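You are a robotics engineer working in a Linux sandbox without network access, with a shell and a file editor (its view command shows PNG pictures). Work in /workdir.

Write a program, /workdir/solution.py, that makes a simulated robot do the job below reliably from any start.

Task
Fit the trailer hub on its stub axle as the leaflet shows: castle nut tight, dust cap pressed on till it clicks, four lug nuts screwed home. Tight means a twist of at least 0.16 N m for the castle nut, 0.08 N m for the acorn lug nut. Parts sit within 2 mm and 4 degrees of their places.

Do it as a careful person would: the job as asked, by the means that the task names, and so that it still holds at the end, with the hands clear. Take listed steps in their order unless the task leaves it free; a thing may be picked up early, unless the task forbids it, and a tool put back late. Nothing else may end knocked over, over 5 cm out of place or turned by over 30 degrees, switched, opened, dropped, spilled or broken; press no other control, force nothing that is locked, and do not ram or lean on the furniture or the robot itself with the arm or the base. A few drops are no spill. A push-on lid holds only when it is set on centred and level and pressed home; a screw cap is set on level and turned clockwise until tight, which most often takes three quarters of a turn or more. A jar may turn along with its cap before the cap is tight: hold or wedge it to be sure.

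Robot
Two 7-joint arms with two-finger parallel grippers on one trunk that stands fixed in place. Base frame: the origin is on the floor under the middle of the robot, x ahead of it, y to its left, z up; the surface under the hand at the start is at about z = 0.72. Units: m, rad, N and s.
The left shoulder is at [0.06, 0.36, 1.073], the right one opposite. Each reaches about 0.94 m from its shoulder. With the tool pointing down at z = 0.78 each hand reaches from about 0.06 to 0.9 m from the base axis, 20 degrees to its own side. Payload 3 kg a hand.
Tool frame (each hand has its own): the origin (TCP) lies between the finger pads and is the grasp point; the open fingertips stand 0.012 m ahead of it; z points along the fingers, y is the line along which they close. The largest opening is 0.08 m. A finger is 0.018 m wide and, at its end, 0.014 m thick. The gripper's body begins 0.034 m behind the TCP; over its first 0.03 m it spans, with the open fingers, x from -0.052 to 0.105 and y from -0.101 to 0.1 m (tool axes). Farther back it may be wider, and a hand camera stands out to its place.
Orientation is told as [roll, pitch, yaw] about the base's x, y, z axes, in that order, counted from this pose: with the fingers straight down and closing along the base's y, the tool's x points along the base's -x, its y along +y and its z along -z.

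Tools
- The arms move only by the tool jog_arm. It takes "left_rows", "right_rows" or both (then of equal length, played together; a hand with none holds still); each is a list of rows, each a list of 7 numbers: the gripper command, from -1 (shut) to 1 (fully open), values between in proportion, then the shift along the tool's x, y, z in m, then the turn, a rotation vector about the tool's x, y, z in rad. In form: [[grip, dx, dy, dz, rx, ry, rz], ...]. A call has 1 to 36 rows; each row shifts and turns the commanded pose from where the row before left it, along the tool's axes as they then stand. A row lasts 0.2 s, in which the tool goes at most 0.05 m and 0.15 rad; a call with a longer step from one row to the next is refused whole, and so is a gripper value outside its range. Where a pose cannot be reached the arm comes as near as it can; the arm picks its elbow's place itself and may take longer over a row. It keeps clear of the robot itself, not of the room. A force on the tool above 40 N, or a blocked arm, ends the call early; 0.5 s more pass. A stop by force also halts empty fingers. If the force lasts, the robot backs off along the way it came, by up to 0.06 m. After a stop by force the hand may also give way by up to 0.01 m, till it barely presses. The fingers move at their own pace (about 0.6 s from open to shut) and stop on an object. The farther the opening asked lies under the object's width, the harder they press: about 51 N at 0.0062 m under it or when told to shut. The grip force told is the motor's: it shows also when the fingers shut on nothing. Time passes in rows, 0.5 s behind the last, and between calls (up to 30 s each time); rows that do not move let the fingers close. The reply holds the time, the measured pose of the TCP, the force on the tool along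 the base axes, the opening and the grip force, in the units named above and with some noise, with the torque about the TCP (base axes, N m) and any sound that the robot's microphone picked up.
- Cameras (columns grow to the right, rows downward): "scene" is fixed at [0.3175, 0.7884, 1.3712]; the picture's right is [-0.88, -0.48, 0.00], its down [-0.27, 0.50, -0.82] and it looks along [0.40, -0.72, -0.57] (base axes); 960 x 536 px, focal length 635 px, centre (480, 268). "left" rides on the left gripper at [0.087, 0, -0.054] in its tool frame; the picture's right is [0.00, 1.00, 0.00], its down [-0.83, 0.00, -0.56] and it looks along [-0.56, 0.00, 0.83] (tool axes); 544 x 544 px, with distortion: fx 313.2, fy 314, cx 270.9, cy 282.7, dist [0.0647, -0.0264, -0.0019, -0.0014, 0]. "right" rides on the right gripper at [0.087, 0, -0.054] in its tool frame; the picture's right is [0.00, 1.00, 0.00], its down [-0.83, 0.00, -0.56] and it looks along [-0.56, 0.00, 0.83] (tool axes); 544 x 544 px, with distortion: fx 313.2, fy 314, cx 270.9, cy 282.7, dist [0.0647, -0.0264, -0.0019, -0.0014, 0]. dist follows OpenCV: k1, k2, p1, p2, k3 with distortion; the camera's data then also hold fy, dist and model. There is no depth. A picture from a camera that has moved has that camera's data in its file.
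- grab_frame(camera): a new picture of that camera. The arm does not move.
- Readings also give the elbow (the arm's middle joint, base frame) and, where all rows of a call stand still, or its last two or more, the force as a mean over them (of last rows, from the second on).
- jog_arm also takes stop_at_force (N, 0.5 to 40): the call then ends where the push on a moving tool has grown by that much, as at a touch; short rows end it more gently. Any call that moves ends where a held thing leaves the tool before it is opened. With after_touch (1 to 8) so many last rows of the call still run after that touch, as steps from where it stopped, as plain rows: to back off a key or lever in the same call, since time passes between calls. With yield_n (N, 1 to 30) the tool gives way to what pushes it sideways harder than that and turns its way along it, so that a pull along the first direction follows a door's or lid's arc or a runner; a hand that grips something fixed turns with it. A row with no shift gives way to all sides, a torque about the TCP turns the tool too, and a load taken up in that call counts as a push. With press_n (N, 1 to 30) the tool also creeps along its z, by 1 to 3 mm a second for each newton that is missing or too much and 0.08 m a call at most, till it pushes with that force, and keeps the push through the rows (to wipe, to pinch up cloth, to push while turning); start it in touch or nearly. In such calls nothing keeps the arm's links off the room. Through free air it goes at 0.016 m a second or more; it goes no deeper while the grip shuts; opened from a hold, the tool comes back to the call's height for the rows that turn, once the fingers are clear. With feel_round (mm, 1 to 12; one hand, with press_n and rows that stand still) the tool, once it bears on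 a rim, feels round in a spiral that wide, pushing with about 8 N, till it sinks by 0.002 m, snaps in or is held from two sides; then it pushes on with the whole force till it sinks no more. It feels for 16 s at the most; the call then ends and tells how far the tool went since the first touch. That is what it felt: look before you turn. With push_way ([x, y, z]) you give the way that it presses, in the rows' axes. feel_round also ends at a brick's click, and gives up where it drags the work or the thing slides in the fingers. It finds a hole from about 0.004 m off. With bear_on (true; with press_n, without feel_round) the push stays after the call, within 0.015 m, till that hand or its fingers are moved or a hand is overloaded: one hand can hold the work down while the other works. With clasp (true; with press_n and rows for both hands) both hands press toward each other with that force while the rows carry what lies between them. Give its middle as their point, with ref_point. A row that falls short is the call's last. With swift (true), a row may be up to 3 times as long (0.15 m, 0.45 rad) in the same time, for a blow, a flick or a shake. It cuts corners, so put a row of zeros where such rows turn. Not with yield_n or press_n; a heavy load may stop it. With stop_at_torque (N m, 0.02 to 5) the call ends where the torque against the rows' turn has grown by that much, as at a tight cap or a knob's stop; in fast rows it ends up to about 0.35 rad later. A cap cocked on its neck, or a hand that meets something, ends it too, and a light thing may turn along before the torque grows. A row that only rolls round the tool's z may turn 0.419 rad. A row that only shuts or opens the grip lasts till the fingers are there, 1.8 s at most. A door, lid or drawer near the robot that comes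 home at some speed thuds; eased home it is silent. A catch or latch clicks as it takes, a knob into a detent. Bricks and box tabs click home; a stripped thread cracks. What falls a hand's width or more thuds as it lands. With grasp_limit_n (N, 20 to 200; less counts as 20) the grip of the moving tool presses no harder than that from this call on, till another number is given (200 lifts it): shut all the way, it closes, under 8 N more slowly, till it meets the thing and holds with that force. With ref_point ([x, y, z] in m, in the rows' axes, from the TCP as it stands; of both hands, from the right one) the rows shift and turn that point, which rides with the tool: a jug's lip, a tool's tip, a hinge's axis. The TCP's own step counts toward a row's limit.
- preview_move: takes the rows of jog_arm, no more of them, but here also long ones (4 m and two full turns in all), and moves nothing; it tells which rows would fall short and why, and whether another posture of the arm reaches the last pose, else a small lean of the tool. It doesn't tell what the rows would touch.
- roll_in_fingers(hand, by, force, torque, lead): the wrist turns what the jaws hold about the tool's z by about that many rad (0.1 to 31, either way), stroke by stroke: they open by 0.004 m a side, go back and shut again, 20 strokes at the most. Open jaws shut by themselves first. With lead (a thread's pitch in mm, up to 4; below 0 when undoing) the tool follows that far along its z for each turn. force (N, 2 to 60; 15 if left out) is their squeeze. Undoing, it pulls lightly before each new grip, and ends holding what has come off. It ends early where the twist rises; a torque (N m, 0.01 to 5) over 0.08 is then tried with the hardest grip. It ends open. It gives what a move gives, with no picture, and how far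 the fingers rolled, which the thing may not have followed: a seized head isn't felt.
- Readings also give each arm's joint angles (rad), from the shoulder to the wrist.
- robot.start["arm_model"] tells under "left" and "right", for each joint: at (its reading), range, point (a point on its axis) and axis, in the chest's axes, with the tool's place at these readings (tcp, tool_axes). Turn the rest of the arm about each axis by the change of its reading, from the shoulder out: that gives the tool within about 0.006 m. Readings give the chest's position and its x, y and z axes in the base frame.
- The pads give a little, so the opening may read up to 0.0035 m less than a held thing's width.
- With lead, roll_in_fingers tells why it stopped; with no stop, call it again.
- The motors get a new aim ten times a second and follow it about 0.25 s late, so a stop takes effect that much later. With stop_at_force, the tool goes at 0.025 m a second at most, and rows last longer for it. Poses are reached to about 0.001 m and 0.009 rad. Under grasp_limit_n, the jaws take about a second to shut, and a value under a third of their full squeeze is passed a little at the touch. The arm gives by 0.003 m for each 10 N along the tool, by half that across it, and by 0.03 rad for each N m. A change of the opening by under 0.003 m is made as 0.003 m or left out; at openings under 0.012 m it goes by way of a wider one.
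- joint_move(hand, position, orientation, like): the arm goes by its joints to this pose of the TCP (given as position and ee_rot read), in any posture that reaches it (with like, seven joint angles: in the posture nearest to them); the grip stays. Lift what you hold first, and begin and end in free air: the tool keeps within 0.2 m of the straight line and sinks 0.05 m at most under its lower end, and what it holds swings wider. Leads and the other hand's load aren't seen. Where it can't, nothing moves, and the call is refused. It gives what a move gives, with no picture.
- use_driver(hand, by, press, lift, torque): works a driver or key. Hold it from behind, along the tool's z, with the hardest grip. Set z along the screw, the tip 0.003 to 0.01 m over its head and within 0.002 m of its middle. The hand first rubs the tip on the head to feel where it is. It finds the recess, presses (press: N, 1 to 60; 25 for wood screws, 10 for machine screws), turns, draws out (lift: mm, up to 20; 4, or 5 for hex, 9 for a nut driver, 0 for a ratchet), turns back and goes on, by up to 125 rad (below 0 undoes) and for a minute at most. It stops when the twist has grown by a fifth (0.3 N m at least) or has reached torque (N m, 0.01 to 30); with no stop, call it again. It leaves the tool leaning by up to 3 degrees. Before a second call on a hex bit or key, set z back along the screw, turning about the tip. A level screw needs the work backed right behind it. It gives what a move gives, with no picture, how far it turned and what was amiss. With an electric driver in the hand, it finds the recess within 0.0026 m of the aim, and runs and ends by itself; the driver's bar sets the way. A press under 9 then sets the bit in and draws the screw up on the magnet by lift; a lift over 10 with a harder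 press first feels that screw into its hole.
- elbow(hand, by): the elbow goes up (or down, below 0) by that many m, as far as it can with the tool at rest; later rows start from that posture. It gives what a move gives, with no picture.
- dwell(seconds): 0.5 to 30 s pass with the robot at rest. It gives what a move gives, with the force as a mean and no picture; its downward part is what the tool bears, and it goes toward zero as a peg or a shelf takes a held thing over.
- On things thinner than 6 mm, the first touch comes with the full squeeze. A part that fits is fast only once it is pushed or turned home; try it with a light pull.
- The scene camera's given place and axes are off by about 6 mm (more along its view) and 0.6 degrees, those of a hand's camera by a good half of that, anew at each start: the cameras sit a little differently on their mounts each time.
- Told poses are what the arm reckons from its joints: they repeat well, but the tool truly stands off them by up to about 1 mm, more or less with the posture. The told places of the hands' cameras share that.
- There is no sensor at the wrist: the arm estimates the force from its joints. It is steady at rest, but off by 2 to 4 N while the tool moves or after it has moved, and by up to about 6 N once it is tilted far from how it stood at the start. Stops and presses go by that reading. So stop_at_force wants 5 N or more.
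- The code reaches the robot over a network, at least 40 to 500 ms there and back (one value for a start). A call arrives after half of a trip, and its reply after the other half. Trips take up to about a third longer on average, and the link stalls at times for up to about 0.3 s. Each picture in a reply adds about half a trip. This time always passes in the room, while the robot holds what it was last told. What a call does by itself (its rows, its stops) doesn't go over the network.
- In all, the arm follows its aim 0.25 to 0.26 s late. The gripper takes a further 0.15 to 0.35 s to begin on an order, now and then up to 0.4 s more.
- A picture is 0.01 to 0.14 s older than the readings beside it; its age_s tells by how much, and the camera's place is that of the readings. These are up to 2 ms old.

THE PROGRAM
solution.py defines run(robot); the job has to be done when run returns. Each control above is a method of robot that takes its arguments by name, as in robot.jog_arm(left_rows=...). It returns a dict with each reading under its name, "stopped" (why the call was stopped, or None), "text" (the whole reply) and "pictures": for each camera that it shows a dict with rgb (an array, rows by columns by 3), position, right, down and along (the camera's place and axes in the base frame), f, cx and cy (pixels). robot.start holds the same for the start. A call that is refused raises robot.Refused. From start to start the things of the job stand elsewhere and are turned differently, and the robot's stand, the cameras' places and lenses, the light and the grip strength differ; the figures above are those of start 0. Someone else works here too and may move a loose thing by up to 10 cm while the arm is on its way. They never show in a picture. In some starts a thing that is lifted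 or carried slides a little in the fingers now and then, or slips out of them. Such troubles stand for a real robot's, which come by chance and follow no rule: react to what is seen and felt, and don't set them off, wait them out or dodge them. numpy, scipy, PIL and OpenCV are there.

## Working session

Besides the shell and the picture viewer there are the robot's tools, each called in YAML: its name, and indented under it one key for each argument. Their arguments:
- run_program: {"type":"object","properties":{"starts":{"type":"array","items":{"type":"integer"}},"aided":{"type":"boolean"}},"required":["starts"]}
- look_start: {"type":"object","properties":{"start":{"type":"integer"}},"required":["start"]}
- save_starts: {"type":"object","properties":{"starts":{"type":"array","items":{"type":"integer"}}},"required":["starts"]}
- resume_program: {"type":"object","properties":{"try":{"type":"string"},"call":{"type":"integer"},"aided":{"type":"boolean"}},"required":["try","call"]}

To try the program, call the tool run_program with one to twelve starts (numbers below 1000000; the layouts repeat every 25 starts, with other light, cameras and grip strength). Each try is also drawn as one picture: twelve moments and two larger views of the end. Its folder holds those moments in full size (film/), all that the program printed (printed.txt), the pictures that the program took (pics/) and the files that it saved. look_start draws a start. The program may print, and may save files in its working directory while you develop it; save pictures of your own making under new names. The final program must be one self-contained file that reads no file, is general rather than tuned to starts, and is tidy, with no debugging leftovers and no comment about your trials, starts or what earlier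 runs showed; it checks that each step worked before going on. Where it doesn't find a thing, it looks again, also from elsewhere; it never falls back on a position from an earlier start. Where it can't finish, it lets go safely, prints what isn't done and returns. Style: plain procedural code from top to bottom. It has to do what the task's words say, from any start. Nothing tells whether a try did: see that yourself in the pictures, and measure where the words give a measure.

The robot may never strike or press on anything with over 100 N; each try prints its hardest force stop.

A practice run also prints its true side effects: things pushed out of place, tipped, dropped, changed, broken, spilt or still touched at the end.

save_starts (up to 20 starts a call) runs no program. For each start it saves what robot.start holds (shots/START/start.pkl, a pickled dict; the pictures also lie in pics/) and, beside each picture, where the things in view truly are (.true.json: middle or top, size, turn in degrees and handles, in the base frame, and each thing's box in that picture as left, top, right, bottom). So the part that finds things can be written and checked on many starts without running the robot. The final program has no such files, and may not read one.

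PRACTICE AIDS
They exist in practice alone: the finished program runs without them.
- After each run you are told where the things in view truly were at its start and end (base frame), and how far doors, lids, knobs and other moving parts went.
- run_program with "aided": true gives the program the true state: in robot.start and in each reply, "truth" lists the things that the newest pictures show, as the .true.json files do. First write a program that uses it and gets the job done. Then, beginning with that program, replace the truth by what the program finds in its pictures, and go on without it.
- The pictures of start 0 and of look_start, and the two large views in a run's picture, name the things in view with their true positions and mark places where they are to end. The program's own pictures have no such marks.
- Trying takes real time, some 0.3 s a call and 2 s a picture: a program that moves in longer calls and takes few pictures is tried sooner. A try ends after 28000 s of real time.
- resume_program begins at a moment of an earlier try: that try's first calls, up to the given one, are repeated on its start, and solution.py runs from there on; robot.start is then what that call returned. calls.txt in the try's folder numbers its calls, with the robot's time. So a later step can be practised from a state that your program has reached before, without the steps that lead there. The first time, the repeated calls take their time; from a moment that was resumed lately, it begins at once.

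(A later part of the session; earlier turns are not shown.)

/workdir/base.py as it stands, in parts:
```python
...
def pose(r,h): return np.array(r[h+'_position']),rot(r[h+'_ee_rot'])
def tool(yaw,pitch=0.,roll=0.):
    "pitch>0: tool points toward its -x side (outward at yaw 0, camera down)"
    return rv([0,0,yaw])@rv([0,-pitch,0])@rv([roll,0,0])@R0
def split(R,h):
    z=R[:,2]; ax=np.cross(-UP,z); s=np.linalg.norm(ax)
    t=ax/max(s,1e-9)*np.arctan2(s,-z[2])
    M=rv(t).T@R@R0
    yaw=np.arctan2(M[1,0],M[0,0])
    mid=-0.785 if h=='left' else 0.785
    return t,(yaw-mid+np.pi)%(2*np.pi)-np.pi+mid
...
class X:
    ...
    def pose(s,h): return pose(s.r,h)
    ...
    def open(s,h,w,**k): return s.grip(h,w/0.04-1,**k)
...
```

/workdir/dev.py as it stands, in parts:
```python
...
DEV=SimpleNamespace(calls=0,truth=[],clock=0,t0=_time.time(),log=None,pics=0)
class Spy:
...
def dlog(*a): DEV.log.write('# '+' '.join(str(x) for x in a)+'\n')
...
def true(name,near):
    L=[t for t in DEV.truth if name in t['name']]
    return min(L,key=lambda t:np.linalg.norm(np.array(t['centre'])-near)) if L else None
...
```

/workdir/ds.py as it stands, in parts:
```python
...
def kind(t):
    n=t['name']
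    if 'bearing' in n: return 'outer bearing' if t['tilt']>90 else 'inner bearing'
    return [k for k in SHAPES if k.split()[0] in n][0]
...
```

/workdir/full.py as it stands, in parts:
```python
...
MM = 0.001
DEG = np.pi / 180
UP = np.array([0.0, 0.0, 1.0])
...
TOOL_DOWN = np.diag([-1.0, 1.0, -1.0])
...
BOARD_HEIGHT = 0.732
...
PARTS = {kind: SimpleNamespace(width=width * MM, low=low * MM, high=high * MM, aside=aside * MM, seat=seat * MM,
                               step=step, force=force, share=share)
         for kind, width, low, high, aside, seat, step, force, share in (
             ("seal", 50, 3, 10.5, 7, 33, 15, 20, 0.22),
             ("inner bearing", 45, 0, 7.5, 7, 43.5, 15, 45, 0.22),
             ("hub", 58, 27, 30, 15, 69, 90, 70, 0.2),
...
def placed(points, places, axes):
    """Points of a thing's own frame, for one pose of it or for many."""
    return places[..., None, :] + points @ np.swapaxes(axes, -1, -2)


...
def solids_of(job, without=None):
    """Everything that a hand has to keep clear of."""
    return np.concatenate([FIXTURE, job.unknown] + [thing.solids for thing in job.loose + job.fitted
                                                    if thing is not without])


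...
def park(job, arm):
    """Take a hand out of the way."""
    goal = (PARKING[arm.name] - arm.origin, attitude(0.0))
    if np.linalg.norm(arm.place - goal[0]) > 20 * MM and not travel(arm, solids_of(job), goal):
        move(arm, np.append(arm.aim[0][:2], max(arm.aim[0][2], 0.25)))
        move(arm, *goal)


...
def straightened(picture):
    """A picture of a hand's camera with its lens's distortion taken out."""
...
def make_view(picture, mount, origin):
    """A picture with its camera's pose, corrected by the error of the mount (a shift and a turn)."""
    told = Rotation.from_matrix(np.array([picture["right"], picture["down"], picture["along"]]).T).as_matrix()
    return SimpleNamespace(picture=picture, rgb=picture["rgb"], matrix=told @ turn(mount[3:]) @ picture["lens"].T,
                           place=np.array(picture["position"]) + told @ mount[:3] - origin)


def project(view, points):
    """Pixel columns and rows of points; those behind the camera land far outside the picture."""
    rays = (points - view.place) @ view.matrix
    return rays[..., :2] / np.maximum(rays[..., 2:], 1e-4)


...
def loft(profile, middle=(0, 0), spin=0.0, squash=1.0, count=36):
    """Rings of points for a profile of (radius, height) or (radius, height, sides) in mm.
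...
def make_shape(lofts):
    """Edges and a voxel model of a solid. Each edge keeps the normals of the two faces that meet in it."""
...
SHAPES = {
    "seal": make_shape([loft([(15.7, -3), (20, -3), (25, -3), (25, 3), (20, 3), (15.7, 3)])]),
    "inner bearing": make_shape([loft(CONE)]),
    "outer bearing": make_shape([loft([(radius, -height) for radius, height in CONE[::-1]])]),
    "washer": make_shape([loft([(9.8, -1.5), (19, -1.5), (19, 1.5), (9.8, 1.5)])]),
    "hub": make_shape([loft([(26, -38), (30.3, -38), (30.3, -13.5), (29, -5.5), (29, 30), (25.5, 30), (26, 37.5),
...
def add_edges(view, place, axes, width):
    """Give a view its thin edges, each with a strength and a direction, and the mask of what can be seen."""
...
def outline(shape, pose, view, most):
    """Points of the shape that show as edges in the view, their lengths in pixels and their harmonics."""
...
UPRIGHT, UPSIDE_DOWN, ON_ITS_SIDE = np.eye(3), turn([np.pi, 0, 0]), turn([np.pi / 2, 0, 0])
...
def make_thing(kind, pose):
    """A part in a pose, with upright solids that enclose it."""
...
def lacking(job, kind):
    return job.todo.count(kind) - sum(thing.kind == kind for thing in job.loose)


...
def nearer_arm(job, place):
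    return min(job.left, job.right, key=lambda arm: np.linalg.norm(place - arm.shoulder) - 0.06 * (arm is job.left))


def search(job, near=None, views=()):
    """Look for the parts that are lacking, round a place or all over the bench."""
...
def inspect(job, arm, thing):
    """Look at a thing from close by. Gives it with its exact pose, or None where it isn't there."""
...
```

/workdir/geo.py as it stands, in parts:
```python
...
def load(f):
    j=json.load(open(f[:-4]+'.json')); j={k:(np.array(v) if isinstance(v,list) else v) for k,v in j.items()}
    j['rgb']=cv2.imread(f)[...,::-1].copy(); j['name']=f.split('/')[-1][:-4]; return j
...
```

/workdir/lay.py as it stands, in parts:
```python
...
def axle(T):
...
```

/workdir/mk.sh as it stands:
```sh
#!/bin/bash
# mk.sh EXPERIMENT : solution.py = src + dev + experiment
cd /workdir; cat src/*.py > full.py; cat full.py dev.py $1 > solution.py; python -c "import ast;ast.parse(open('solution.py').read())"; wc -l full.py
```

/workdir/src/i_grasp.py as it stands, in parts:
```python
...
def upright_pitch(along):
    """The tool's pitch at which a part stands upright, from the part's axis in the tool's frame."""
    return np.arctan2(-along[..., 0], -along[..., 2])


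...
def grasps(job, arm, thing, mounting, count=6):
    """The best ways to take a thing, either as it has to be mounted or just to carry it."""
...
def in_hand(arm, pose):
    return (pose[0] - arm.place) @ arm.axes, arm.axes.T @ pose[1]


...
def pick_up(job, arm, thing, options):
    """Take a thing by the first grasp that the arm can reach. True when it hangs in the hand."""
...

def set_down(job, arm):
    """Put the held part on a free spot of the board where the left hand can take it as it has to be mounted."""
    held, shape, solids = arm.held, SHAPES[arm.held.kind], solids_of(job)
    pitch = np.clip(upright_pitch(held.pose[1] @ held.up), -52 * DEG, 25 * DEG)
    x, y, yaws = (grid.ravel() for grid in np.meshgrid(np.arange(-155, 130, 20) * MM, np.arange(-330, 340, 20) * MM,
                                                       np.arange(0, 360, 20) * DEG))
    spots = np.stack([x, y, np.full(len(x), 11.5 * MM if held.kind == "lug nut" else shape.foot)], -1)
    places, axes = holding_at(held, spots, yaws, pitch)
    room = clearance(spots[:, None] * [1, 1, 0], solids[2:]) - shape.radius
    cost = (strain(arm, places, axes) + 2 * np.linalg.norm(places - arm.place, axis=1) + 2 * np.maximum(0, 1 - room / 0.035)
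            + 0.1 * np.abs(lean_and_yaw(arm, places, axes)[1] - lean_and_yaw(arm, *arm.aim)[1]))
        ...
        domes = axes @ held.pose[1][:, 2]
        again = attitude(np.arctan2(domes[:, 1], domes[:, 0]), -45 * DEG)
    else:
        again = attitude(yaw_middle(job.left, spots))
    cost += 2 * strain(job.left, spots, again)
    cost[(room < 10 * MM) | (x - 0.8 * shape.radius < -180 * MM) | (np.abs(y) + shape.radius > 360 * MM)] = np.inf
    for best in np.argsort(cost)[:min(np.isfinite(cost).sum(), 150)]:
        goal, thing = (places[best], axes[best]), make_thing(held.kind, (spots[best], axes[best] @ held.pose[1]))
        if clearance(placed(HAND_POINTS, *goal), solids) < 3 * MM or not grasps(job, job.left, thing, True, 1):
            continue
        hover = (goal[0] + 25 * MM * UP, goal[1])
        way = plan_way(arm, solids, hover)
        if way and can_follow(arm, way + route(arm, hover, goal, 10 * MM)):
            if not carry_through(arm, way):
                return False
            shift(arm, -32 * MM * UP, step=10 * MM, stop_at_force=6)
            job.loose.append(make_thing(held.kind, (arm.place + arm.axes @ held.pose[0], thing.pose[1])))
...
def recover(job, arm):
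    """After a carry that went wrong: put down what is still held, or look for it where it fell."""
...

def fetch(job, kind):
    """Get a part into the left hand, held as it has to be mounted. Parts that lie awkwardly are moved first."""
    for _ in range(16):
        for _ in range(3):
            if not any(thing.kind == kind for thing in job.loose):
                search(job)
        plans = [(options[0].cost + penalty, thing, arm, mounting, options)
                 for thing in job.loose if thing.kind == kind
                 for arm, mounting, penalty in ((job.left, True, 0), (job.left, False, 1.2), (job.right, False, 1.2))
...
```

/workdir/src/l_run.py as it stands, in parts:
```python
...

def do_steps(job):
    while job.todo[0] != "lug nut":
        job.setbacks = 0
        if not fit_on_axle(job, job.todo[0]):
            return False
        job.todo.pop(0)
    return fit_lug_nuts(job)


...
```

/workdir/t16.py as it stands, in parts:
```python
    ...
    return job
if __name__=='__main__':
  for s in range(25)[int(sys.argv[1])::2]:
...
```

View /workdir/start0/pics/000_scene.png

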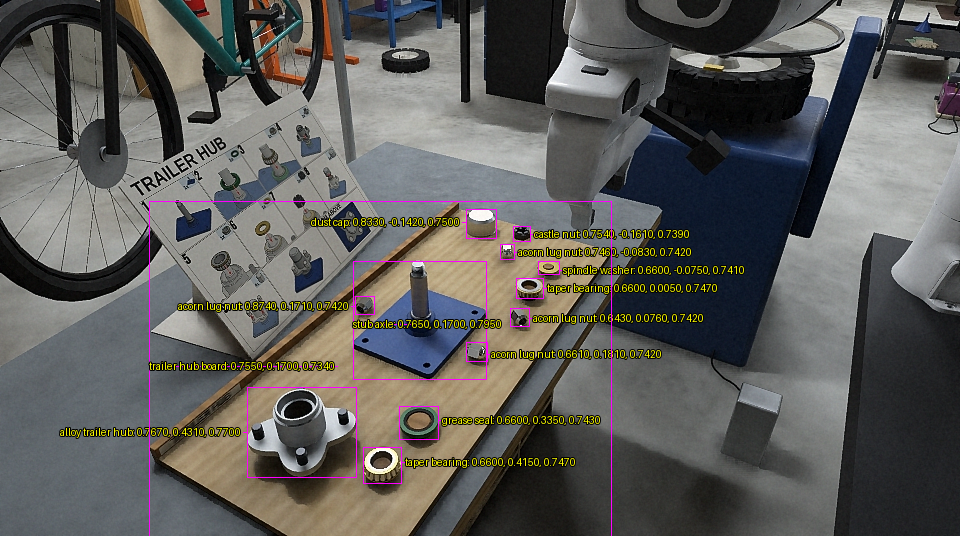

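```bash
cd /workdir && python - <<'EOF'
import re
p='src/i_grasp.py'; s=open(p).read()
i=s.index('def fetch(job, kind):')
s=s[:i]+'''def best_plan(job, things, mounting):
    """The easiest way to take one of the things. Moving it first counts as dearer than taking it for mounting."""
    ways = [(job.left, False, 1.2), (job.right, False, 1.2)] + [(job.left, True, 0)] * mounting
    plans = [SimpleNamespace(cost=options[0].cost + penalty, thing=thing, arm=arm, mounting=direct, options=options)
             for thing in things for arm, direct, penalty in ways
             for options in [grasps(job, arm, thing, direct)] if options]
    none = SimpleNamespace(cost=np.inf, thing=things[0], arm=nearer_arm(job, things[0].pose[0]), options=[])
    return min(plans, key=lambda plan: plan.cost, default=none)


def carry_out(job, plan):
    """Go one step on with a plan: look at its thing, or take it. True when the thing is held for mounting."""
    arm, thing = plan.arm, plan.thing
    if thing.looked is not arm:
        if not inspect(job, arm, thing):
            search(job, thing.pose[0])
        return False
    park(job, job.right if arm is job.left else job.left)
    if pick_up(job, arm, thing, plan.options) and (plan.mounting or set_down(job, arm)):
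        return plan.mounting
    thing.looked = None
    job.setbacks += 1
    recover(job, arm)
    return False


def fetch(job, kind):
    """Get a part into the left hand, held as it has to be mounted. Parts that lie awkwardly are moved first."""
    for _ in range(16):
        things = [thing for thing in job.loose if thing.kind == kind]
        if not things:
            search(job)
        elif carry_out(job, best_plan(job, things, True)):
            return True
    return False


def clear_behind_axle(job):
    """Bring those parts to the front that the hub would hide from the hands."""
    for _ in range(12):
        plans = [best_plan(job, [thing], False) for thing in job.loose
                 if thing.kind in ("castle nut", "dust cap", "lug nut")]
        plans = [plan for plan in plans if best_plan(with_stack(job), [plan.thing], True).cost > plan.cost + 0.6]
        if not plans:
            return
        carry_out(job, min(plans, key=lambda plan: plan.cost))
'''
s=s.replace('''def set_down(job, arm):
    """Put the held part on a free spot of the board where the left hand can take it as it has to be mounted."""
    held, shape, solids = arm.held, SHAPES[arm.held.kind], solids_of(job)''','''def with_stack(job):
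    """The bench as it will be once the hub and its cap stand on the axle."""
    stack = [make_thing(kind, (PARTS[kind].seat * UP, UPRIGHT)) for kind in ("hub", "dust cap")]
    return SimpleNamespace(**{**vars(job), "fitted": job.fitted + stack})


def set_down(job, arm):
    """Put the held part on a free spot of the board where the left hand can take it as it has to be mounted."""
    held, shape, solids = arm.held, SHAPES[arm.held.kind], solids_of(job)''')
s=s.replace("not grasps(job, job.left, thing, True, 1):","not grasps(with_stack(job), job.left, thing, True, 1):")
open(p,'w').write(s)
p='src/l_run.py'; s=open(p).read()
s=s.replace('''def do_steps(job):
''','''def do_steps(job):
    if not job.fitted:
        clear_behind_axle(job)
''')
open(p,'w').write(s)
EOF
cat > exp/main.py <<'EOF'
# ---- dev harness round the real program
import functools as _ft, traceback as _tb, copy as _copy
EV=SimpleNamespace(f=None,depth=0,job=None,n=0,At=None)
def ev(*a):
    line=f"{DEV.calls} {int(DEV.clock)}s "+'  '*EV.depth+' '.join(str(x) for x in a); EV.f.write(line+'\n'); dlog(line)
def mm(p): return '('+','.join('%.1f'%(x*1000) for x in p)+')'
def pstr(pose):
    z=pose[1][:,2]; return mm(pose[0])+' tilt%.0f dir%.0f'%(np.degrees(np.arccos(np.clip(z[2],-1,1))),np.degrees(np.arctan2(z[1],z[0])))
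def tr(kind,place):
    if not DEV.truth or EV.At is None: return ''
    t=true({'inner bearing':'bearing','outer bearing':'bearing','hub':'alloy'}.get(kind,kind.split()[0]),place+EV.At)
    return f" TRUE d{mm(np.array(t['centre'])-EV.At-place)} y{t['yaw']:.0f} t{t['tilt']:.0f}" if t else ' TRUE -'
def desc(x):
    if isinstance(x,SimpleNamespace):
        if hasattr(x,'todo'): return ''
        if hasattr(x,'robot'): return x.name[0].upper()
        if hasattr(x,'options'): return f"plan[{x.thing.kind} {mm(x.thing.pose[0])} {x.arm.name[0].upper()} m={getattr(x,'mounting',None)} c={x.cost:.2f}]"
        if hasattr(x,'share'): return f"fit[{pstr(x.pose)} sh{x.share:.2f} sc{x.score:.0f}]"
        if hasattr(x,'solids'): return f"{x.kind}{pstr(x.pose)}"+tr(x.kind,x.pose[0])
        if hasattr(x,'opening'): return f"grasp[{mm(x.pose[0])} pitch{np.degrees(x.pitch):.0f} o{x.opening*1000:.0f} c{x.cost:.2f}]"
        return '.'
    if isinstance(x,np.ndarray): return mm(x) if x.shape==(3,) else '#'
    if isinstance(x,(list,tuple)): return '['+(desc(x[0]) if len(x)!=2 and len(x) else ' '.join(desc(y) for y in x))+(f' x{len(x)}' if len(x)>2 else '')+']'
    if isinstance(x,(float,np.floating)): return '%.4f'%x
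    return str(x)[:20]
def wrap(name,enter=True):
    f=globals()[name]
    @_ft.wraps(f)
    def g(*a,**k):
        args=' '.join(desc(x) for x in a)
        if enter: ev('>',name,args)
        EV.depth+=1; t=_time.process_time()
        try: r=f(*a,**k)
        finally: EV.depth-=1
        t=_time.process_time()-t
        ev('<',name,'' if enter else args,'=',desc(r),f'cpu{t:.0f}' if t>3 else ''); return r
    globals()[name]=g
for _n in 'search inspect pick_up set_down recover fetch carry_out clear_behind_axle thread_on_spindle screw_on_castle_nut press_on_cap fit_on_axle set_nut_on_stud screw_home turn_hub'.split(): wrap(_n)
for _n in 'calibrate bring_over lower_onto lowest_height look_at_stud reach_stud run_down_nut tighten_nut'.split(): wrap(_n,False)
_refine=refine; LAST=[]
def refine(*a,**k):
    r=_refine(*a,**k); LAST.append(r); return r
_see_held=see_held
def see_held(arm):
    LAST.clear(); before=arm.held.pose; r=_see_held(arm); b=max(LAST,key=lambda f:f.score); p=in_hand(arm,b.pose)
    ev('see_held',arm.held.kind,r,'was',mm(before[0]),'up%.0f'%np.degrees(upright_pitch(before[1][:,2])),'fit',mm(p[0]),'up%.0f'%np.degrees(upright_pitch(p[1][:,2])),'sh',' '.join('%.2f'%f.share for f in LAST),'sc%.0f'%b.score,'w%.1f'%(arm.width*1000),tr(arm.held.kind,arm.place+arm.axes@arm.held.pose[0]) if arm.held else ''); return r
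_best_fit=best_fit
def best_fit(kind,views,poses):
    r=_best_fit(kind,views,poses)
    if len(poses)>2: ev('close',kind,desc(r),len(views),'views',tr(kind,r.pose[0]))
    return r
_fit_upright=fit_upright
def fit_upright(kind,views,place,heights):
    r=_fit_upright(kind,views,place,heights); ev('upright',kind,desc(r),'yaw%.0f'%np.degrees(np.arctan2(r.pose[1][1,0],r.pose[1][0,0])),len(views),'views',tr(kind,r.pose[0])); return r
_recognise=recognise
def recognise(job,views,tiles):
    n=len(job.loose); _recognise(job,views,tiles)
    for t in job.loose[n:]: ev('found',desc(t))
    ev('lacking',[k for k in PARTS if lacking(job,k)],len(views),'views')
_follow=follow
def follow(arm,poses,openings=None,**o):
    r=_follow(arm,poses,openings,**o)
    h=[l for l in arm.text.split('\n') if 'heard' in l]
    if not r or h: ev('stop',arm.name[0],mm(arm.place),'goal',mm(poses[-1][0]),'F',arm.force,'w%.1f'%(arm.width*1000),str(arm.stopped)[:60],h or '')
    return r
_can_follow=can_follow
def can_follow(arm,poses):
    r=_can_follow(arm,poses)
    if not r: ev('cannot',arm.name[0],mm(poses[-1][0]))
    return r
_snap=snap
def snap(arm):
    v=_snap(arm); EV.n+=1; ev('snap',EV.n,arm.name[0],mm(arm.place)) if VERBOSE else None
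    if EV.At is None and DEV.truth:
        t=true('stub',np.zeros(3))
        if t: EV.At=np.array([*t['centre'][:2],BOARD_HEIGHT])
    _pickle.dump(dict(jpg=cv2.imencode('.jpg',v.rgb,[1,95])[1],pic={k:x for k,x in v.picture.items() if k not in('rgb','filled')},mount=arm.mount,origin=arm.origin,tool=(arm.place,arm.axes,arm.width),truth=DEV.truth,call=DEV.calls,held=arm.held,At=EV.At),open('views/%04d.pkl'%DEV.calls,'wb'))
    return v
VERBOSE=False
def checkpoint(job,tag):
    job.left.robot.dwell(seconds=0.5); r=job.left.robot; job.left.robot=job.right.robot=None
    _pickle.dump((job,EV.At),open('ck_%d.pkl'%DEV.calls,'wb')); job.left.robot=job.right.robot=r; ev('CHECKPOINT',tag)
_fit_on_axle=fit_on_axle
def fit_on_axle(job,kind):
    checkpoint(job,kind); r=_fit_on_axle(job,kind); print(kind.split()[0],int(DEV.clock),'ok' if r else 'FAILED',end='; '); return r
_fit_lug_nuts=fit_lug_nuts
def fit_lug_nuts(job):
    checkpoint(job,'lugs'); return _fit_lug_nuts(job)
_run=run; RESUME=None
def run(robot):
    robot=Spy(robot); EV.f=open('ev.txt','w',buffering=1); _os.makedirs('views',exist_ok=True)
    try:
        if RESUME:
            job,EV.At=_pickle.load(open(RESUME,'rb')); job.left.robot=job.right.robot=robot
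            print('done' if do_steps(job) else 'NOT DONE',job.todo)
        else: _run(robot)
    except Exception: print(_tb.format_exc()[-700:]); ev(_tb.format_exc())
    print('calls',DEV.calls,'clock',DEV.clock,'real',int(_time.time()-DEV.t0))
EOF
cat > exp/upto_hub.py <<'EOF'
_fetch=fetch
def fetch(job,kind):
    if kind==STOP_AT: return False
    return _fetch(job,kind)
EOF
cat exp/main.py exp/upto_hub.py > exp/cur.py; echo "STOP_AT='outer bearing'" >> exp/cur.py; ./mk.sh exp/cur.py
```

```text
1406 full.py
```

run_program:
  starts: [1,7,13]
  aided: true

```text
start 1: the program ran to its end; ended at 1137 s after 739 calls; force stops 0; side effects: none; picture: runs/016_start1/film.png
truly, at the start (base frame, m): grease seal middle [0.66, 0.185, 0.743], turned -90.0 degrees; taper bearing middle [0.66, 0.265, 0.747], turned -90.0 degrees; taper bearing middle [0.66, -0.145, 0.747], turned -90.0 degrees; alloy trailer hub middle [0.855, 0.219, 0.77], turned 17.0 degrees; spindle washer middle [0.66, -0.225, 0.741], turned -90.0 degrees; castle nut middle [0.578, -0.348, 0.734], turned -49.0 degrees; dust cap middle [0.785, -0.283, 0.75], turned -105.0 degrees; acorn lug nut middle [0.56, 0.018, 0.73], turned -164.0 degrees; acorn lug nut middle [0.609, -0.21, 0.742], turned -30.0 degrees; acorn lug nut middle [0.592, -0.121, 0.742], turned 0.0 degrees; acorn lug nut middle [0.898, -0.229, 0.742], turned 91.0 degrees
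truly, at the end (base frame, m): taper bearing middle [0.66, 0.265, 0.747], turned -90.0 degrees; taper bearing middle [0.66, -0.145, 0.747], turned -90.0 degrees; alloy trailer hub middle [0.855, 0.219, 0.77], turned 17.0 degrees; spindle washer middle [0.66, -0.225, 0.741], turned -90.0 degrees; castle nut middle [0.578, -0.348, 0.734], turned -49.0 degrees; dust cap middle [0.785, -0.283, 0.75], turned -105.0 degrees; acorn lug nut middle [0.56, 0.018, 0.73], turned -164.0 degrees; acorn lug nut middle [0.609, -0.21, 0.742], turned -30.0 degrees; acorn lug nut middle [0.592, -0.121, 0.742], turned 0.0 degrees; acorn lug nut middle [0.898, -0.229, 0.742], turned 91.0 degrees
seal 1130 FAILED; Not done: seal, inner bearing, hub, outer bearing, washer, castle nut, dust cap, lug nut, lug nut, lug nut, lug nut
calls 739 clock 1136.5 real 946

start 7: the program ran to its end; ended at 876 s after 745 calls; force stops 0; side effects: none; picture: runs/016_start7/film.png
truly, at the start (base frame, m): grease seal middle [0.66, 0.285, 0.743], turned -90.0 degrees; taper bearing middle [0.66, 0.365, 0.747], turned -90.0 degrees; taper bearing middle [0.66, -0.045, 0.747], turned -90.0 degrees; alloy trailer hub middle [0.832, 0.388, 0.77], turned 69.0 degrees; spindle washer middle [0.66, -0.125, 0.741], turned -90.0 degrees; castle nut middle [0.787, -0.262, 0.727], turned -111.0 degrees; dust cap middle [0.671, -0.208, 0.75], turned -87.0 degrees; acorn lug nut middle [0.827, -0.196, 0.742], turned -110.0 degrees; acorn lug nut middle [0.599, -0.119, 0.742], turned 90.0 degrees; acorn lug nut middle [0.72, 0.237, 0.742], turned -50.0 degrees; acorn lug nut middle [0.715, 0.005, 0.742], turned -27.0 degrees; stub axle middle [0.765, 0.12, 0.795], turned -90.0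 degrees; trailer hub board middle [0.755, 0.12, 0.734], turned -90.0 degrees
truly, at the end (base frame, m): grease seal middle [0.764, 0.12, 0.831], turned -36.0 degrees; taper bearing middle [0.66, 0.365, 0.747], turned -90.0 degrees; taper bearing middle [0.66, -0.045, 0.747], turned -90.0 degrees; alloy trailer hub middle [0.832, 0.388, 0.77], turned 69.0 degrees; spindle washer middle [0.66, -0.125, 0.741], turned -90.0 degrees; castle nut middle [0.787, -0.262, 0.727], turned -111.0 degrees; dust cap middle [0.671, -0.208, 0.75], turned -87.0 degrees; acorn lug nut middle [0.827, -0.196, 0.742], turned -110.0 degrees; acorn lug nut middle [0.599, -0.119, 0.742], turned 90.0 degrees; acorn lug nut middle [0.72, 0.237, 0.742], turned -50.0 degrees; acorn lug nut middle [0.715, 0.005, 0.742], turned -27.0 degrees
seal 871 FAILED; Not done: seal, inner bearing, hub, outer bearing, washer, castle nut, dust cap, lug nut, lug nut, lug nut, lug nut
calls 745 clock 875.6 real 768

start 13: the program ran to its end; ended at 941 s after 761 calls; force stops 0; side effects: none; picture: runs/016_start13/film.png
truly, at the start (base frame, m): grease seal middle [0.66, 0.285, 0.743], turned -90.0 degrees; taper bearing middle [0.66, 0.365, 0.747], turned -90.0 degrees; taper bearing middle [0.66, -0.045, 0.747], turned -90.0 degrees; alloy trailer hub middle [0.776, 0.379, 0.77], turned 113.0 degrees; spindle washer middle [0.66, -0.125, 0.741], turned -90.0 degrees; castle nut middle [0.695, -0.257, 0.734], turned -30.0 degrees; dust cap middle [0.786, -0.134, 0.75], turned -73.0 degrees; acorn lug nut middle [0.871, 0.071, 0.742], turned 107.0 degrees; acorn lug nut middle [0.613, 0.137, 0.742], turned -166.0 degrees; acorn lug nut middle [0.799, -0.259, 0.731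], turned -64.0 degrees; acorn lug nut middle [0.568, -0.251, 0.73], turned 25.0 degrees
truly, at the end (base frame, m): taper bearing middle [0.66, 0.365, 0.747], turned -90.0 degrees; taper bearing middle [0.66, -0.045, 0.747], turned -90.0 degrees; alloy trailer hub middle [0.776, 0.379, 0.77], turned 113.0 degrees; spindle washer middle [0.66, -0.125, 0.741], turned -90.0 degrees; castle nut middle [0.695, -0.257, 0.734], turned -30.0 degrees; dust cap middle [0.786, -0.134, 0.75], turned -73.0 degrees; acorn lug nut middle [0.612, 0.211, 0.742], turned 120.0 degrees; acorn lug nut middle [0.613, 0.137, 0.742], turned -166.0 degrees; acorn lug nut middle [0.799, -0.259, 0.731], turned -65.0 degrees; acorn lug nut middle [0.568, -0.251, 0.73], turned 25.0 degrees
seal 934 FAILED; Not done: seal, inner bearing, hub, outer bearing, washer, castle nut, dust cap, lug nut, lug nut, lug nut, lug nut
calls 761 clock 941.0 real 846
```

```bash
cd /workdir; head -90 runs/016_start13/ev.txt | cut -c1-230
```

```text
20 23s < calibrate  R = [. x6] 
40 50s < calibrate  L = [. x6] 
40 50s > search 
80 96s   found seal(-105.3,165.0,11.0) tilt0 dir107 TRUE d(0.3,0.0,0.0) y-90 t0
80 96s   found inner bearing(-105.2,245.3,15.0) tilt0 dir147 TRUE d(0.2,-0.3,0.0) y-90 t0
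80 96s   found outer bearing(-105.2,-164.7,15.0) tilt0 dir-123 TRUE d(0.2,-0.3,0.0) y-90 t180
80 96s   found washer(-105.4,-245.1,9.5) tilt0 dir-169 TRUE d(0.4,0.1,-0.5) y-90 t0
80 96s   found hub(10.4,259.7,38.0) tilt0 dir-46 TRUE d(0.6,-0.7,-0.0) y113 t0
80 96s   found dust cap(21.1,-253.6,17.5) tilt0 dir133 TRUE d(-0.1,-0.4,0.5) y-73 t0
80 96s   found castle nut(-70.0,-377.2,1.2) tilt24 dir-91 TRUE d(0.0,0.2,0.8) y-30 t26
80 96s   found lug nut(-152.3,17.5,9.7) tilt90 dir103 TRUE d(0.3,-0.5,0.3) y-166 t90
80 96s   found lug nut(106.3,-48.6,9.7) tilt90 dir16 TRUE d(-0.3,-0.4,0.3) y107 t90
80 96s   found lug nut(34.4,-379.0,-0.0) tilt90 dir-165 TRUE d(-0.4,0.0,-1.0) y-64 t96
80 96s   found lug nut(-197.9,-370.8,-2.3) tilt90 dir-66 TRUE d(0.9,-0.2,0.3) y25 t90
80 96s   lacking [] 24 views
80 96s < search  = None cpu23
80 96s > clear_behind_axle 
80 96s   > carry_out  plan[lug nut (106.3,-48.6,9.7) L m=False c=3.71]
80 96s     > inspect  L lug nut(106.3,-48.6,9.7) tilt90 dir16 TRUE d(-0.3,-0.4,0.3) y107 t90
89 136s       close lug nut fit[(106.3,-48.3,9.7) tilt89 dir17 sh0.29 sc274] 3 views  TRUE d(-0.3,-0.7,0.3) y107 t90
89 136s     < inspect  = lug nut(106.3,-48.3,9.7) tilt90 dir17 TRUE d(-0.3,-0.7,0.3) y107 t90 
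89 136s   < carry_out  = False 
89 136s   > carry_out  plan[lug nut (106.3,-48.3,9.7) L m=False c=3.67]
89 136s     > pick_up  L lug nut(106.3,-48.3,9.7) tilt90 dir17 TRUE d(-0.3,-0.7,0.3) y107 t90 [grasp[(106.3,-48.3,16.7) pitch-30 o46 c2.47] x6]
95 150s     < pick_up  = True 
95 150s     > set_down  L
98 157s       stop l (-153.2,90.9,15.9) goal (-154.4,90.0,10.9) F [ 0.3  0.7 -1.3] w27.9 stopped in row 4 (left hand): the force on the tool changed  
100 159s     < set_down  = True 
100 159s   < carry_out  = False 
100 159s < clear_behind_axle  = None cpu8
101 162s CHECKPOINT seal
101 162s > fit_on_axle  seal
101 162s   > fetch  seal
101 162s     > carry_out  plan[seal (-105.3,165.0,11.0) L m=True c=0.03]
101 162s       > inspect  L seal(-105.3,165.0,11.0) tilt0 dir107 TRUE d(0.3,0.0,0.0) y-90 t0
110 171s       < inspect  = seal(-105.5,165.1,11.0) tilt0 dir153 TRUE d(0.5,-0.1,0.0) y-90 t0 
110 171s     < carry_out  = False 
110 171s     > carry_out  plan[seal (-105.5,165.1,11.0) L m=True c=0.02]
110 171s       > pick_up  L seal(-105.5,165.1,11.0) tilt0 dir153 TRUE d(0.5,-0.1,0.0) y-90 t0 [grasp[(-105.5,165.1,14.0) pitch0 o66 c0.02] x6]
116 180s         stop l (-105.4,165.4,32.3) goal (-105.5,165.1,54.0) F [-0.8  1.3 -0.6] w45.3 stopped in row 3 (left hand): the held thing left the tool;  
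117 180s         see_held seal True was (0.2,-0.0,3.3) up0 fit (-6.6,0.2,12.3) up-3 sh 0.25 0.33 0.24 0.31 0.08 0.29 sc257 w45.3  TRUE d(-5.1,3.4,6.0) y-89 t2
118 181s       < pick_up  = True 
118 181s     < carry_out  = True 
118 181s   < fetch  = True 
118 181s   > thread_on_spindle  L
120 184s       see_held seal True was (-6.6,0.0,12.3) up-3 fit (-6.7,0.4,12.6) up-6 sh 0.27 0.28 0.27 0.27 0.18 0.28 sc201 w45.3  TRUE d(-6.1,-0.3,7.0) y-55 t4
120 184s     < bring_over  L (0.0,0.0,139.0) 0.0000 = True 
120 184s     < lowest_height  L = 0.0805 
122 188s       stop l (-3.9,0.2,109.5) goal (-5.9,0.0,94.2) F [ 3.5  0.5 -0.1] w49.0 stopped in row 6 (left hand): the force on the tool changed  
122 188s     < lower_onto L 0.1290 0.0805 # = True 
124 191s   < thread_on_spindle  = True 
130 196s   upright seal fit[(-0.2,0.4,31.3) tilt1 dir149 sh0.06 sc-56] yaw5 2 views  TRUE d(-0.8,-0.4,67.7) y-60 t39
136 205s   upright seal fit[(-0.4,0.4,31.5) tilt1 dir179 sh0.07 sc-102] yaw-2 4 views  TRUE d(-0.6,-0.4,67.5) y-60 t39
136 205s   > fetch  seal
136 205s     > search 
176 252s       found seal(-105.3,164.8,3.0) tilt0 dir-144 TRUE d(104.3,-164.8,96.0) y-60 t39
176 252s       lacking [] 12 views
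176 252s     < search  = None 
176 252s     > carry_out  plan[seal (-105.3,164.8,3.0) L m=True c=0.39]
176 252s       > inspect  L seal(-105.3,164.8,3.0) tilt0 dir-144 TRUE d(104.3,-164.8,96.0) y-60 t39
185 263s       < inspect  = None 
185 263s       > search  (-105.3,164.8,3.0)
197 277s         lacking ['seal'] 4 views
197 277s       < search  = None 
197 277s     < carry_out  = False 
197 277s     > search 
237 324s       lacking ['seal'] 12 views
237 324s     < search  = None 
237 324s     > search 
277 371s       lacking ['seal'] 12 views
277 371s     < search  = None 
277 371s     > search 
317 417s       lacking ['seal'] 12 views
317 417s     < search  = None 
317 417s     > search 
357 463s       lacking ['seal'] 12 views
357 463s     < search  = None 
357 463s     > search 
358 463s       cannot l (-316.0,379.8,318.0)
398 510s       lacking ['seal'] 12 views
398 510s     < search  = None 
398 510s     > search 
438 553s       lacking ['seal'] 12 views
438 553s     < search  = None 
438 553s     > search 
478 604s       lacking ['seal'] 12 views
478 604s     < search  = None 
478 604s     > search 
518 649s       lacking ['seal'] 12 views
518 649s     < search  = None 
```

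```bash
cd /workdir && head -60 runs/016_start7/ev.txt | cut -c1-230
```

```text
20 22s < calibrate  R = [. x6] 
40 49s < calibrate  L = [. x6] 
40 49s > search 
80 91s   found seal(-105.0,165.1,11.0) tilt0 dir101 TRUE d(0.0,-0.1,0.0) y-90 t0
80 91s   found inner bearing(-105.5,245.4,15.0) tilt0 dir96 TRUE d(0.5,-0.4,0.0) y-90 t0
80 91s   found outer bearing(-105.1,-164.7,15.0) tilt0 dir158 TRUE d(0.1,-0.3,0.0) y-90 t180
80 91s   found washer(-105.4,-245.2,9.5) tilt0 dir171 TRUE d(0.4,0.2,-0.5) y-90 t0
80 91s   found hub(66.8,268.3,38.0) tilt0 dir-146 TRUE d(0.2,-0.3,-0.0) y69 t0
80 91s   found dust cap(-94.1,-328.3,17.5) tilt0 dir168 TRUE d(0.1,0.3,0.5) y-87 t0
80 91s   found castle nut(21.6,-382.2,-4.5) tilt0 dir-96 TRUE d(0.4,0.2,-0.5) y-111 t0
80 91s   found lug nut(-166.0,-239.3,9.7) tilt90 dir-1 TRUE d(-0.0,0.3,0.3) y90 t90
80 91s   found lug nut(-50.1,-115.2,9.7) tilt90 dir-116 TRUE d(0.1,0.2,0.3) y-27 t90
80 91s   found lug nut(-44.8,116.3,9.7) tilt90 dir-141 TRUE d(-0.2,0.7,0.3) y-50 t90
80 91s   found lug nut(61.3,-316.8,9.7) tilt90 dir160 TRUE d(0.7,0.8,0.3) y-110 t90
80 91s   lacking [] 24 views
80 91s < search  = None cpu21
80 91s > clear_behind_axle 
80 91s < clear_behind_axle  = None 
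81 114s CHECKPOINT seal
81 114s > fit_on_axle  seal
81 114s   > fetch  seal
81 114s     > carry_out  plan[seal (-105.0,165.1,11.0) L m=True c=0.01]
81 114s       > inspect  L seal(-105.0,165.1,11.0) tilt0 dir101 TRUE d(0.0,-0.1,0.0) y-90 t0
90 122s       < inspect  = seal(-105.4,165.2,11.0) tilt0 dir132 TRUE d(0.4,-0.2,0.0) y-90 t0 
90 122s     < carry_out  = False 
90 122s     > carry_out  plan[seal (-105.4,165.2,11.0) L m=True c=0.01]
90 122s       > pick_up  L seal(-105.4,165.2,11.0) tilt0 dir132 TRUE d(0.4,-0.2,0.0) y-90 t0 [grasp[(-105.4,165.2,14.0) pitch0 o66 c0.01] x6]
96 130s         stop l (-106.3,164.0,34.3) goal (-105.4,165.2,54.0) F [ 1.1 -1.3 -0.9] w45.2 stopped in row 3 (left hand): the held thing left the tool;  
97 130s         see_held seal True was (0.9,0.0,3.1) up0 fit (-5.8,1.1,11.8) up-4 sh 0.28 0.32 0.20 0.23 0.07 0.16 sc262 w45.2  TRUE d(-2.6,6.1,5.4) y-90 t1
98 131s       < pick_up  = True 
98 131s     < carry_out  = True 
98 131s   < fetch  = True 
98 131s   > thread_on_spindle  L
100 134s       see_held seal True was (-5.8,0.0,11.8) up-4 fit (-5.9,0.5,12.5) up-6 sh 0.28 0.29 0.28 0.29 0.29 0.26 sc229 w45.2  TRUE d(-5.7,-0.2,6.3) y-29 t4
100 134s     < bring_over  L (0.0,0.0,139.0) 0.0000 = True 
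100 134s     < lowest_height  L = 0.0830 
102 138s       stop l (-3.8,0.0,110.1) goal (-5.1,0.0,94.4) F [ 3.  -1.2 -0.6] w49.4 stopped in row 6 (left hand): the force on the tool changed  
102 138s     < lower_onto L 0.1290 0.0830 # = True 
104 140s   < thread_on_spindle  = True 
110 145s   upright seal fit[(-0.1,0.4,31.4) tilt0 dir134 sh0.07 sc-48] yaw3 2 views  TRUE d(-0.9,-0.4,67.6) y-36 t40
116 154s   upright seal fit[(-0.1,0.2,31.3) tilt1 dir132 sh0.08 sc-79] yaw2 4 views  TRUE d(-0.9,-0.2,67.7) y-36 t40
116 154s   > fetch  seal
116 154s     > search 
156 201s       found seal(-105.4,165.0,3.0) tilt0 dir-81 TRUE d(104.4,-165.0,96.0) y-36 t40
156 201s       lacking [] 12 views
156 201s     < search  = None 
156 201s     > carry_out  plan[seal (-105.4,165.0,3.0) L m=True c=0.38]
156 201s       > inspect  L seal(-105.4,165.0,3.0) tilt0 dir-81 TRUE d(104.4,-165.0,96.0) y-36 t40
165 209s       < inspect  = None 
165 209s       > search  (-105.4,165.0,3.0)
177 222s         lacking ['seal'] 4 views
177 222s       < search  = None 
177 222s     < carry_out  = False 
177 222s     > search 
217 268s       lacking ['seal'] 12 views
217 268s     < search  = None 
217 268s     > search 
257 315s       lacking ['seal'] 12 views
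257 315s     < search  = None 
257 315s     > search 
```

```bash
cd /workdir && cat > vw.py <<'EOF'
import sys,glob,pickle,cv2,numpy as np
import full
from full import *
np.set_printoptions(precision=2,suppress=True,linewidth=200)
def load(run,call):
    d=pickle.load(open(glob.glob(f'runs/{run}/views/{call:04d}.pkl')[0],'rb'))
    rgb=cv2.imdecode(d['jpg'],1); pic=dict(d['pic'],rgb=rgb); pic['filled']=straightened(pic)['filled']
    v=make_view(pic,d['mount'],d['origin']); add_edges(v,*d['tool']); v.tool=d['tool']; v.held=d['held']; v.truth=d['truth']; v.At=d['At']; v.call=call
    return v
def calls(run): return [int(f[-8:-4]) for f in sorted(glob.glob(f'runs/{run}/views/*.pkl'))]
def crop(v,c,rr,size=400,gamma=0.8):
    uv=project(v,c); px=rr*313/np.linalg.norm(v.place-c); k=size/(2*px)
    M=np.array([[k,0,size/2-k*uv[0]],[0,k,size/2-k*uv[1]]]); im=cv2.warpAffine(v.rgb,M,(size,size),flags=cv2.INTER_CUBIC)
    return (255*(im/255.)**gamma).astype(np.uint8)[...,::-1].copy(),M
def over(im,M,v,kind,pose,col=(0,255,0)):
    for u in project(v,placed(outline(SHAPES[kind],pose,v,1000)[0],*pose)):
        q=M@[u[0],u[1],1]; cv2.circle(im,(int(round(q[0])),int(round(q[1]))),1,col,-1)
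    return im
def held_pose(v): return v.tool[0]+v.tool[1]@v.held.pose[0],v.tool[1]@v.held.pose[1]
def truths(v,name): return [(np.array(t['centre'])-v.At,t['yaw'],t['tilt']) for t in v.truth if name in t['name']]
def sheet(ims,cols,path='v/a.png'):
    ims=list(ims)
    while len(ims)%cols: ims.append(np.zeros_like(ims[0]))
    cv2.imwrite(path,np.vstack([np.hstack(ims[i:i+cols]) for i in range(0,len(ims),cols)]))
if __name__=='__main__':
    ims=[]; mode=sys.argv[1]
    for a in sys.argv[2:]:
        run,cs=a.split(':')
        for c in cs.split(','):
            v=load(run,int(c))
            if mode=='held':
                p=held_pose(v); im,M=crop(v,p[0],max(SHAPES[v.held.kind].radius*1.5,0.03)); over(im,M,v,v.held.kind,p)
            elif mode=='full': im=cv2.resize((255*(v.rgb/255.)**0.8).astype(np.uint8)[...,::-1],(400,400),interpolation=cv2.INTER_AREA)
            else:
                x=[float(t) for t in mode.split(',')]; im,M=crop(v,np.array(x[:3])*MM,x[3]*MM)
            cv2.putText(im,f'{run}:{c}',(4,14),0,0.45,(0,255,255),1); ims.append(im)
    sheet(ims,min(len(ims),3 if len(ims)<7 else 4))
EOF
python vw.py held 016_start13:117,120 016_start7:97,100 016_start1:$(grep -m2 see_held runs/016_start1/ev.txt | cut -d' ' -f1 | paste -sd,); grep -m3 see_held runs/016_start1/ev.txt
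```

```text
97 174s         see_held seal True was (-0.9,-0.0,2.9) up-0 fit (-7.7,-0.8,12.1) up-4 sh 0.37 0.39 0.36 0.36 0.23 0.36 sc325 w45.7  TRUE d(-2.7,5.9,6.5) y-90 t2
100 179s       see_held seal True was (-7.2,-0.0,11.8) up-4 fit (-7.9,-0.9,12.4) up-4 sh 0.35 0.33 0.31 0.35 0.31 0.35 sc283 w45.7  TRUE d(-5.9,0.2,6.4) y-31 t4
```

View /workdir/v/a.png

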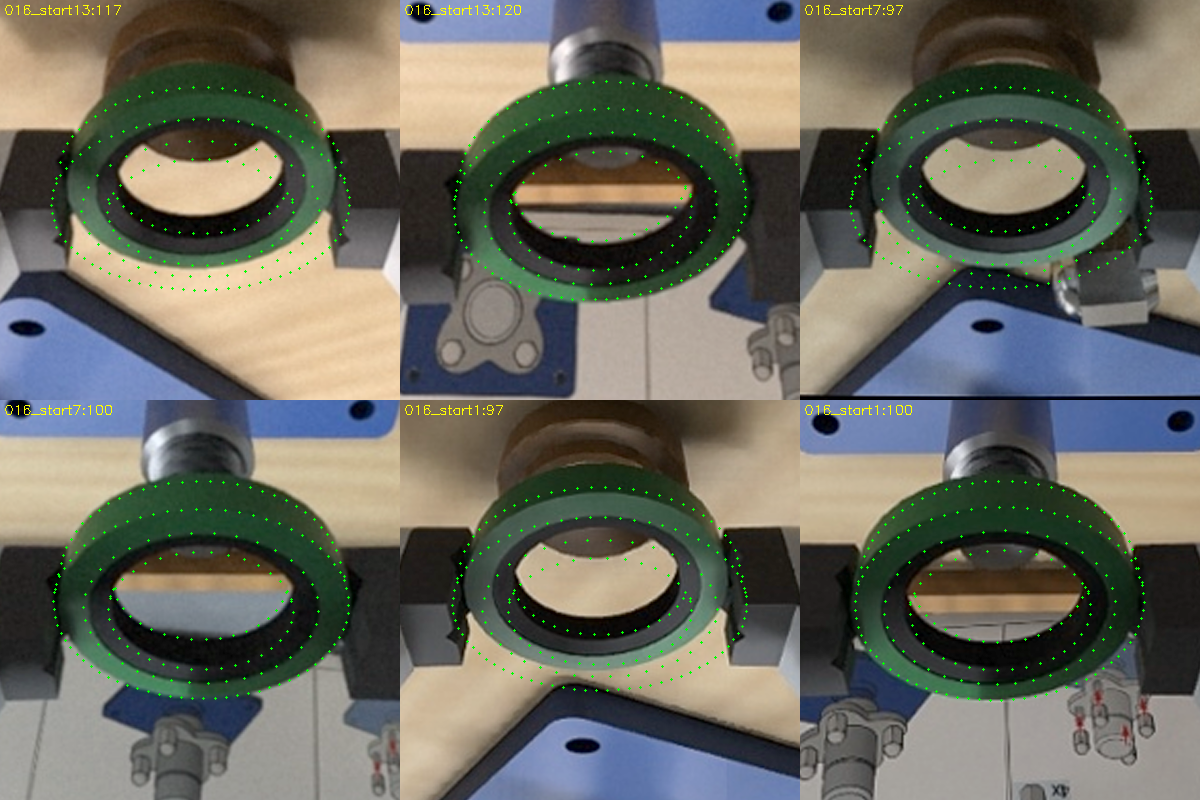

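```bash
cd /workdir && cat > t17.py <<'EOF'
from vw import *
for run,c in (('016_start13',117),('016_start13',120),('016_start7',100),('016_start1',100)):
    v=load(run,c); (p,y,t),=truths(v,'seal'); P,A,w=v.tool
    print(run,c,'true in hand',(p-P)@A*1000,t,'w',w)
    for sx,sy in ((1,1),(1,.92),(1.04,.92),(1.08,.92),(.96,.92),(1,.95),(1.03,.95),(1,.89),(1.05,.89)):
        sh=make_shape([loft([(15.7,-3),(20,-3),(25,-3),(25,3),(20,3),(15.7,3)])*[sx,sy,1]])
        f=refine(sh,(p,A@TOOL_DOWN),[v],np.array([2,.5,2])*MM,np.array([1.5,4,.1])*DEG,frame=A)
        print('   ',sx,sy,(f.pose[0]-p)@A*1000,'up%.1f'%np.degrees(upright_pitch(A.T@f.pose[1][:,2])),'%.2f %.0f'%(f.share,f.score))
EOF
export OMP_NUM_THREADS=1 OPENBLAS_NUM_THREADS=1; python t17.py; sed -n '112,126p' runs/016_start13/log.txt | cut -c1-260 >/dev/null; grep -v '^#' runs/016_start13/log.txt | sed -n '112,120p' | cut -c1-230
```

```text
016_start13 117 true in hand [-0.55 -0.11  6.3 ] 2 w 0.0453
    1 1 [-5.46  0.26  6.12] up-5.4 0.31 239
    1 0.92 [0.93 0.26 1.22] up-0.8 0.34 264
    1.04 0.92 [0.89 0.29 1.16] up0.8 0.35 275
    1.08 0.92 [0.58 0.27 1.23] up2.1 0.35 278
    0.96 0.92 [1.45 0.3  0.99] up-2.1 0.33 254
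    1 0.95 [-1.39  0.33  2.84] up-1.6 0.33 259
    1.03 0.95 [-1.68  0.35  2.92] up-0.6 0.34 266
    1 0.89 [ 3.89  0.23 -0.77] up0.7 0.35 273
    1.05 0.89 [ 3.55  0.23 -0.68] up2.3 0.35 273
016_start13 120 true in hand [-0.16 -0.31  5.7 ] 4 w 0.0453
    1 1 [-6.4   0.67  6.74] up-5.6 0.26 180
    1 0.92 [0.58 0.81 1.43] up-0.5 0.30 222
    1.04 0.92 [0.18 0.79 1.59] up0.8 0.32 237
    1.08 0.92 [-0.08  0.77  1.62] up2.1 0.32 245
    0.96 0.92 [0.86 0.86 1.37] up-2.0 0.29 203
    1 0.95 [-1.92  0.85  3.09] up-1.3 0.28 200
    1.03 0.95 [-2.25  0.85  3.26] up-0.5 0.29 214
    1 0.89 [ 3.18  0.77 -0.35] up0.7 0.31 235
    1.05 0.89 [ 2.79  0.76 -0.29] up2.2 0.32 237
016_start7 100 true in hand [ 0.21 -0.2   5.83] 4 w 0.0452
    1 1 [-5.52  0.89  6.33] up-5.6 0.27 210
    1 0.92 [0.07 0.49 1.96] up-0.6 0.30 237
    1.04 0.92 [-0.17  0.48  1.99] up0.7 0.33 265
    1.08 0.92 [-0.55  0.46  2.11] up1.9 0.34 281
    0.96 0.92 [0.33 0.48 1.92] up-1.9 0.28 212
    1 0.95 [-2.64  0.59  3.71] up-1.6 0.28 213
    1.03 0.95 [-2.74  0.6   3.7 ] up-0.7 0.29 229
    1 0.89 [2.54 0.37 0.33] up0.4 0.33 269
    1.05 0.89 [2.21 0.36 0.36] up2.0 0.34 282
016_start1 100 true in hand [-0.92  0.28  5.85] 4 w 0.0457
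    1 1 [-5.94 -1.23  6.32] up-5.8 0.33 259
    1 0.92 [ 1.07 -1.    0.88] up-0.4 0.36 285
    1.04 0.92 [ 0.22 -0.98  1.36] up0.6 0.36 294
    1.08 0.92 [-0.13 -1.01  1.44] up1.8 0.36 295
    0.96 0.92 [ 1.01 -1.03  1.02] up-2.2 0.36 281
    1 0.95 [-1.9  -1.09  2.96] up-1.8 0.35 279
    1.03 0.95 [-2.12 -1.11  3.01] up-0.7 0.35 283
    1 0.89 [ 3.12 -0.92 -0.6 ] up0.3 0.37 292
    1.05 0.89 [ 2.8  -0.94 -0.57] up2.1 0.36 282
112 175.2 jog_arm l n=11  p[0.6608, 0.2857, 0.7864] r[0.004, 0.0, -0.604] F[0.8, 2.2, 0.3] T[-0.25, 0.1, -0.02] w0.066 g0.2 q[0.077, 0.62, 0.045, 1.988, -0.058, 0.532, -0.442]  
113 grab_frame left 
114 177.5 jog_arm l n=4 {'stop_at_force': 7} p[0.6611, 0.2858, 0.7462] r[0.004, 0.0, -0.604] F[0.3, 1.2, -0.1] T[-0.08, 0.06, -0.02] w0.066 g0.0 q[0.103, 0.716, 0.019, 1.955, -0.035, 0.471, -0.456]  
115 179.3 jog_arm l n=1 {'grasp_limit_n': 20} p[0.6611, 0.2859, 0.7463] r[0.004, 0.0, -0.604] F[0.4, 1.3, -0.2] T[-0.08, 0.06, -0.03] w0.049 g17.8 q[0.101, 0.716, 0.019, 1.955, -0.035, 0.471, -0.456]  
116 180.2 jog_arm l n=5  p[0.6606, 0.2856, 0.7643] r[0.004, -0.002, -0.604] F[-0.8, 1.3, -0.6] T[-0.12, -0.1, -0.18] w0.0453 g0.5 q[0.101, 0.672, 0.021, 1.974, -0.033, 0.494, -0.456] stopped in row 3 (left hand): the held thing le
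117 grab_frame left 
118 181.8 jog_arm l n=4  p[0.6604, 0.2854, 0.7859] r[0.004, 0.0, -0.604] F[-1.1, 1.1, -2.2] T[-0.09, -0.22, -0.24] w0.0453 g0.7 q[0.099, 0.621, 0.024, 1.99, -0.033, 0.529, -0.456]  
119 184.6 jog_arm l n=11  p[0.7602, 0.1195, 0.8827] r[0.004, 0.061, 0.002] F[-0.8, 1.5, -0.5] T[-0.18, 0.11, -0.05] w0.0453 g0.4 q[0.342, 0.853, -0.023, 1.251, 0.038, 1.098, 0.311]  
120 grab_frame left 
```

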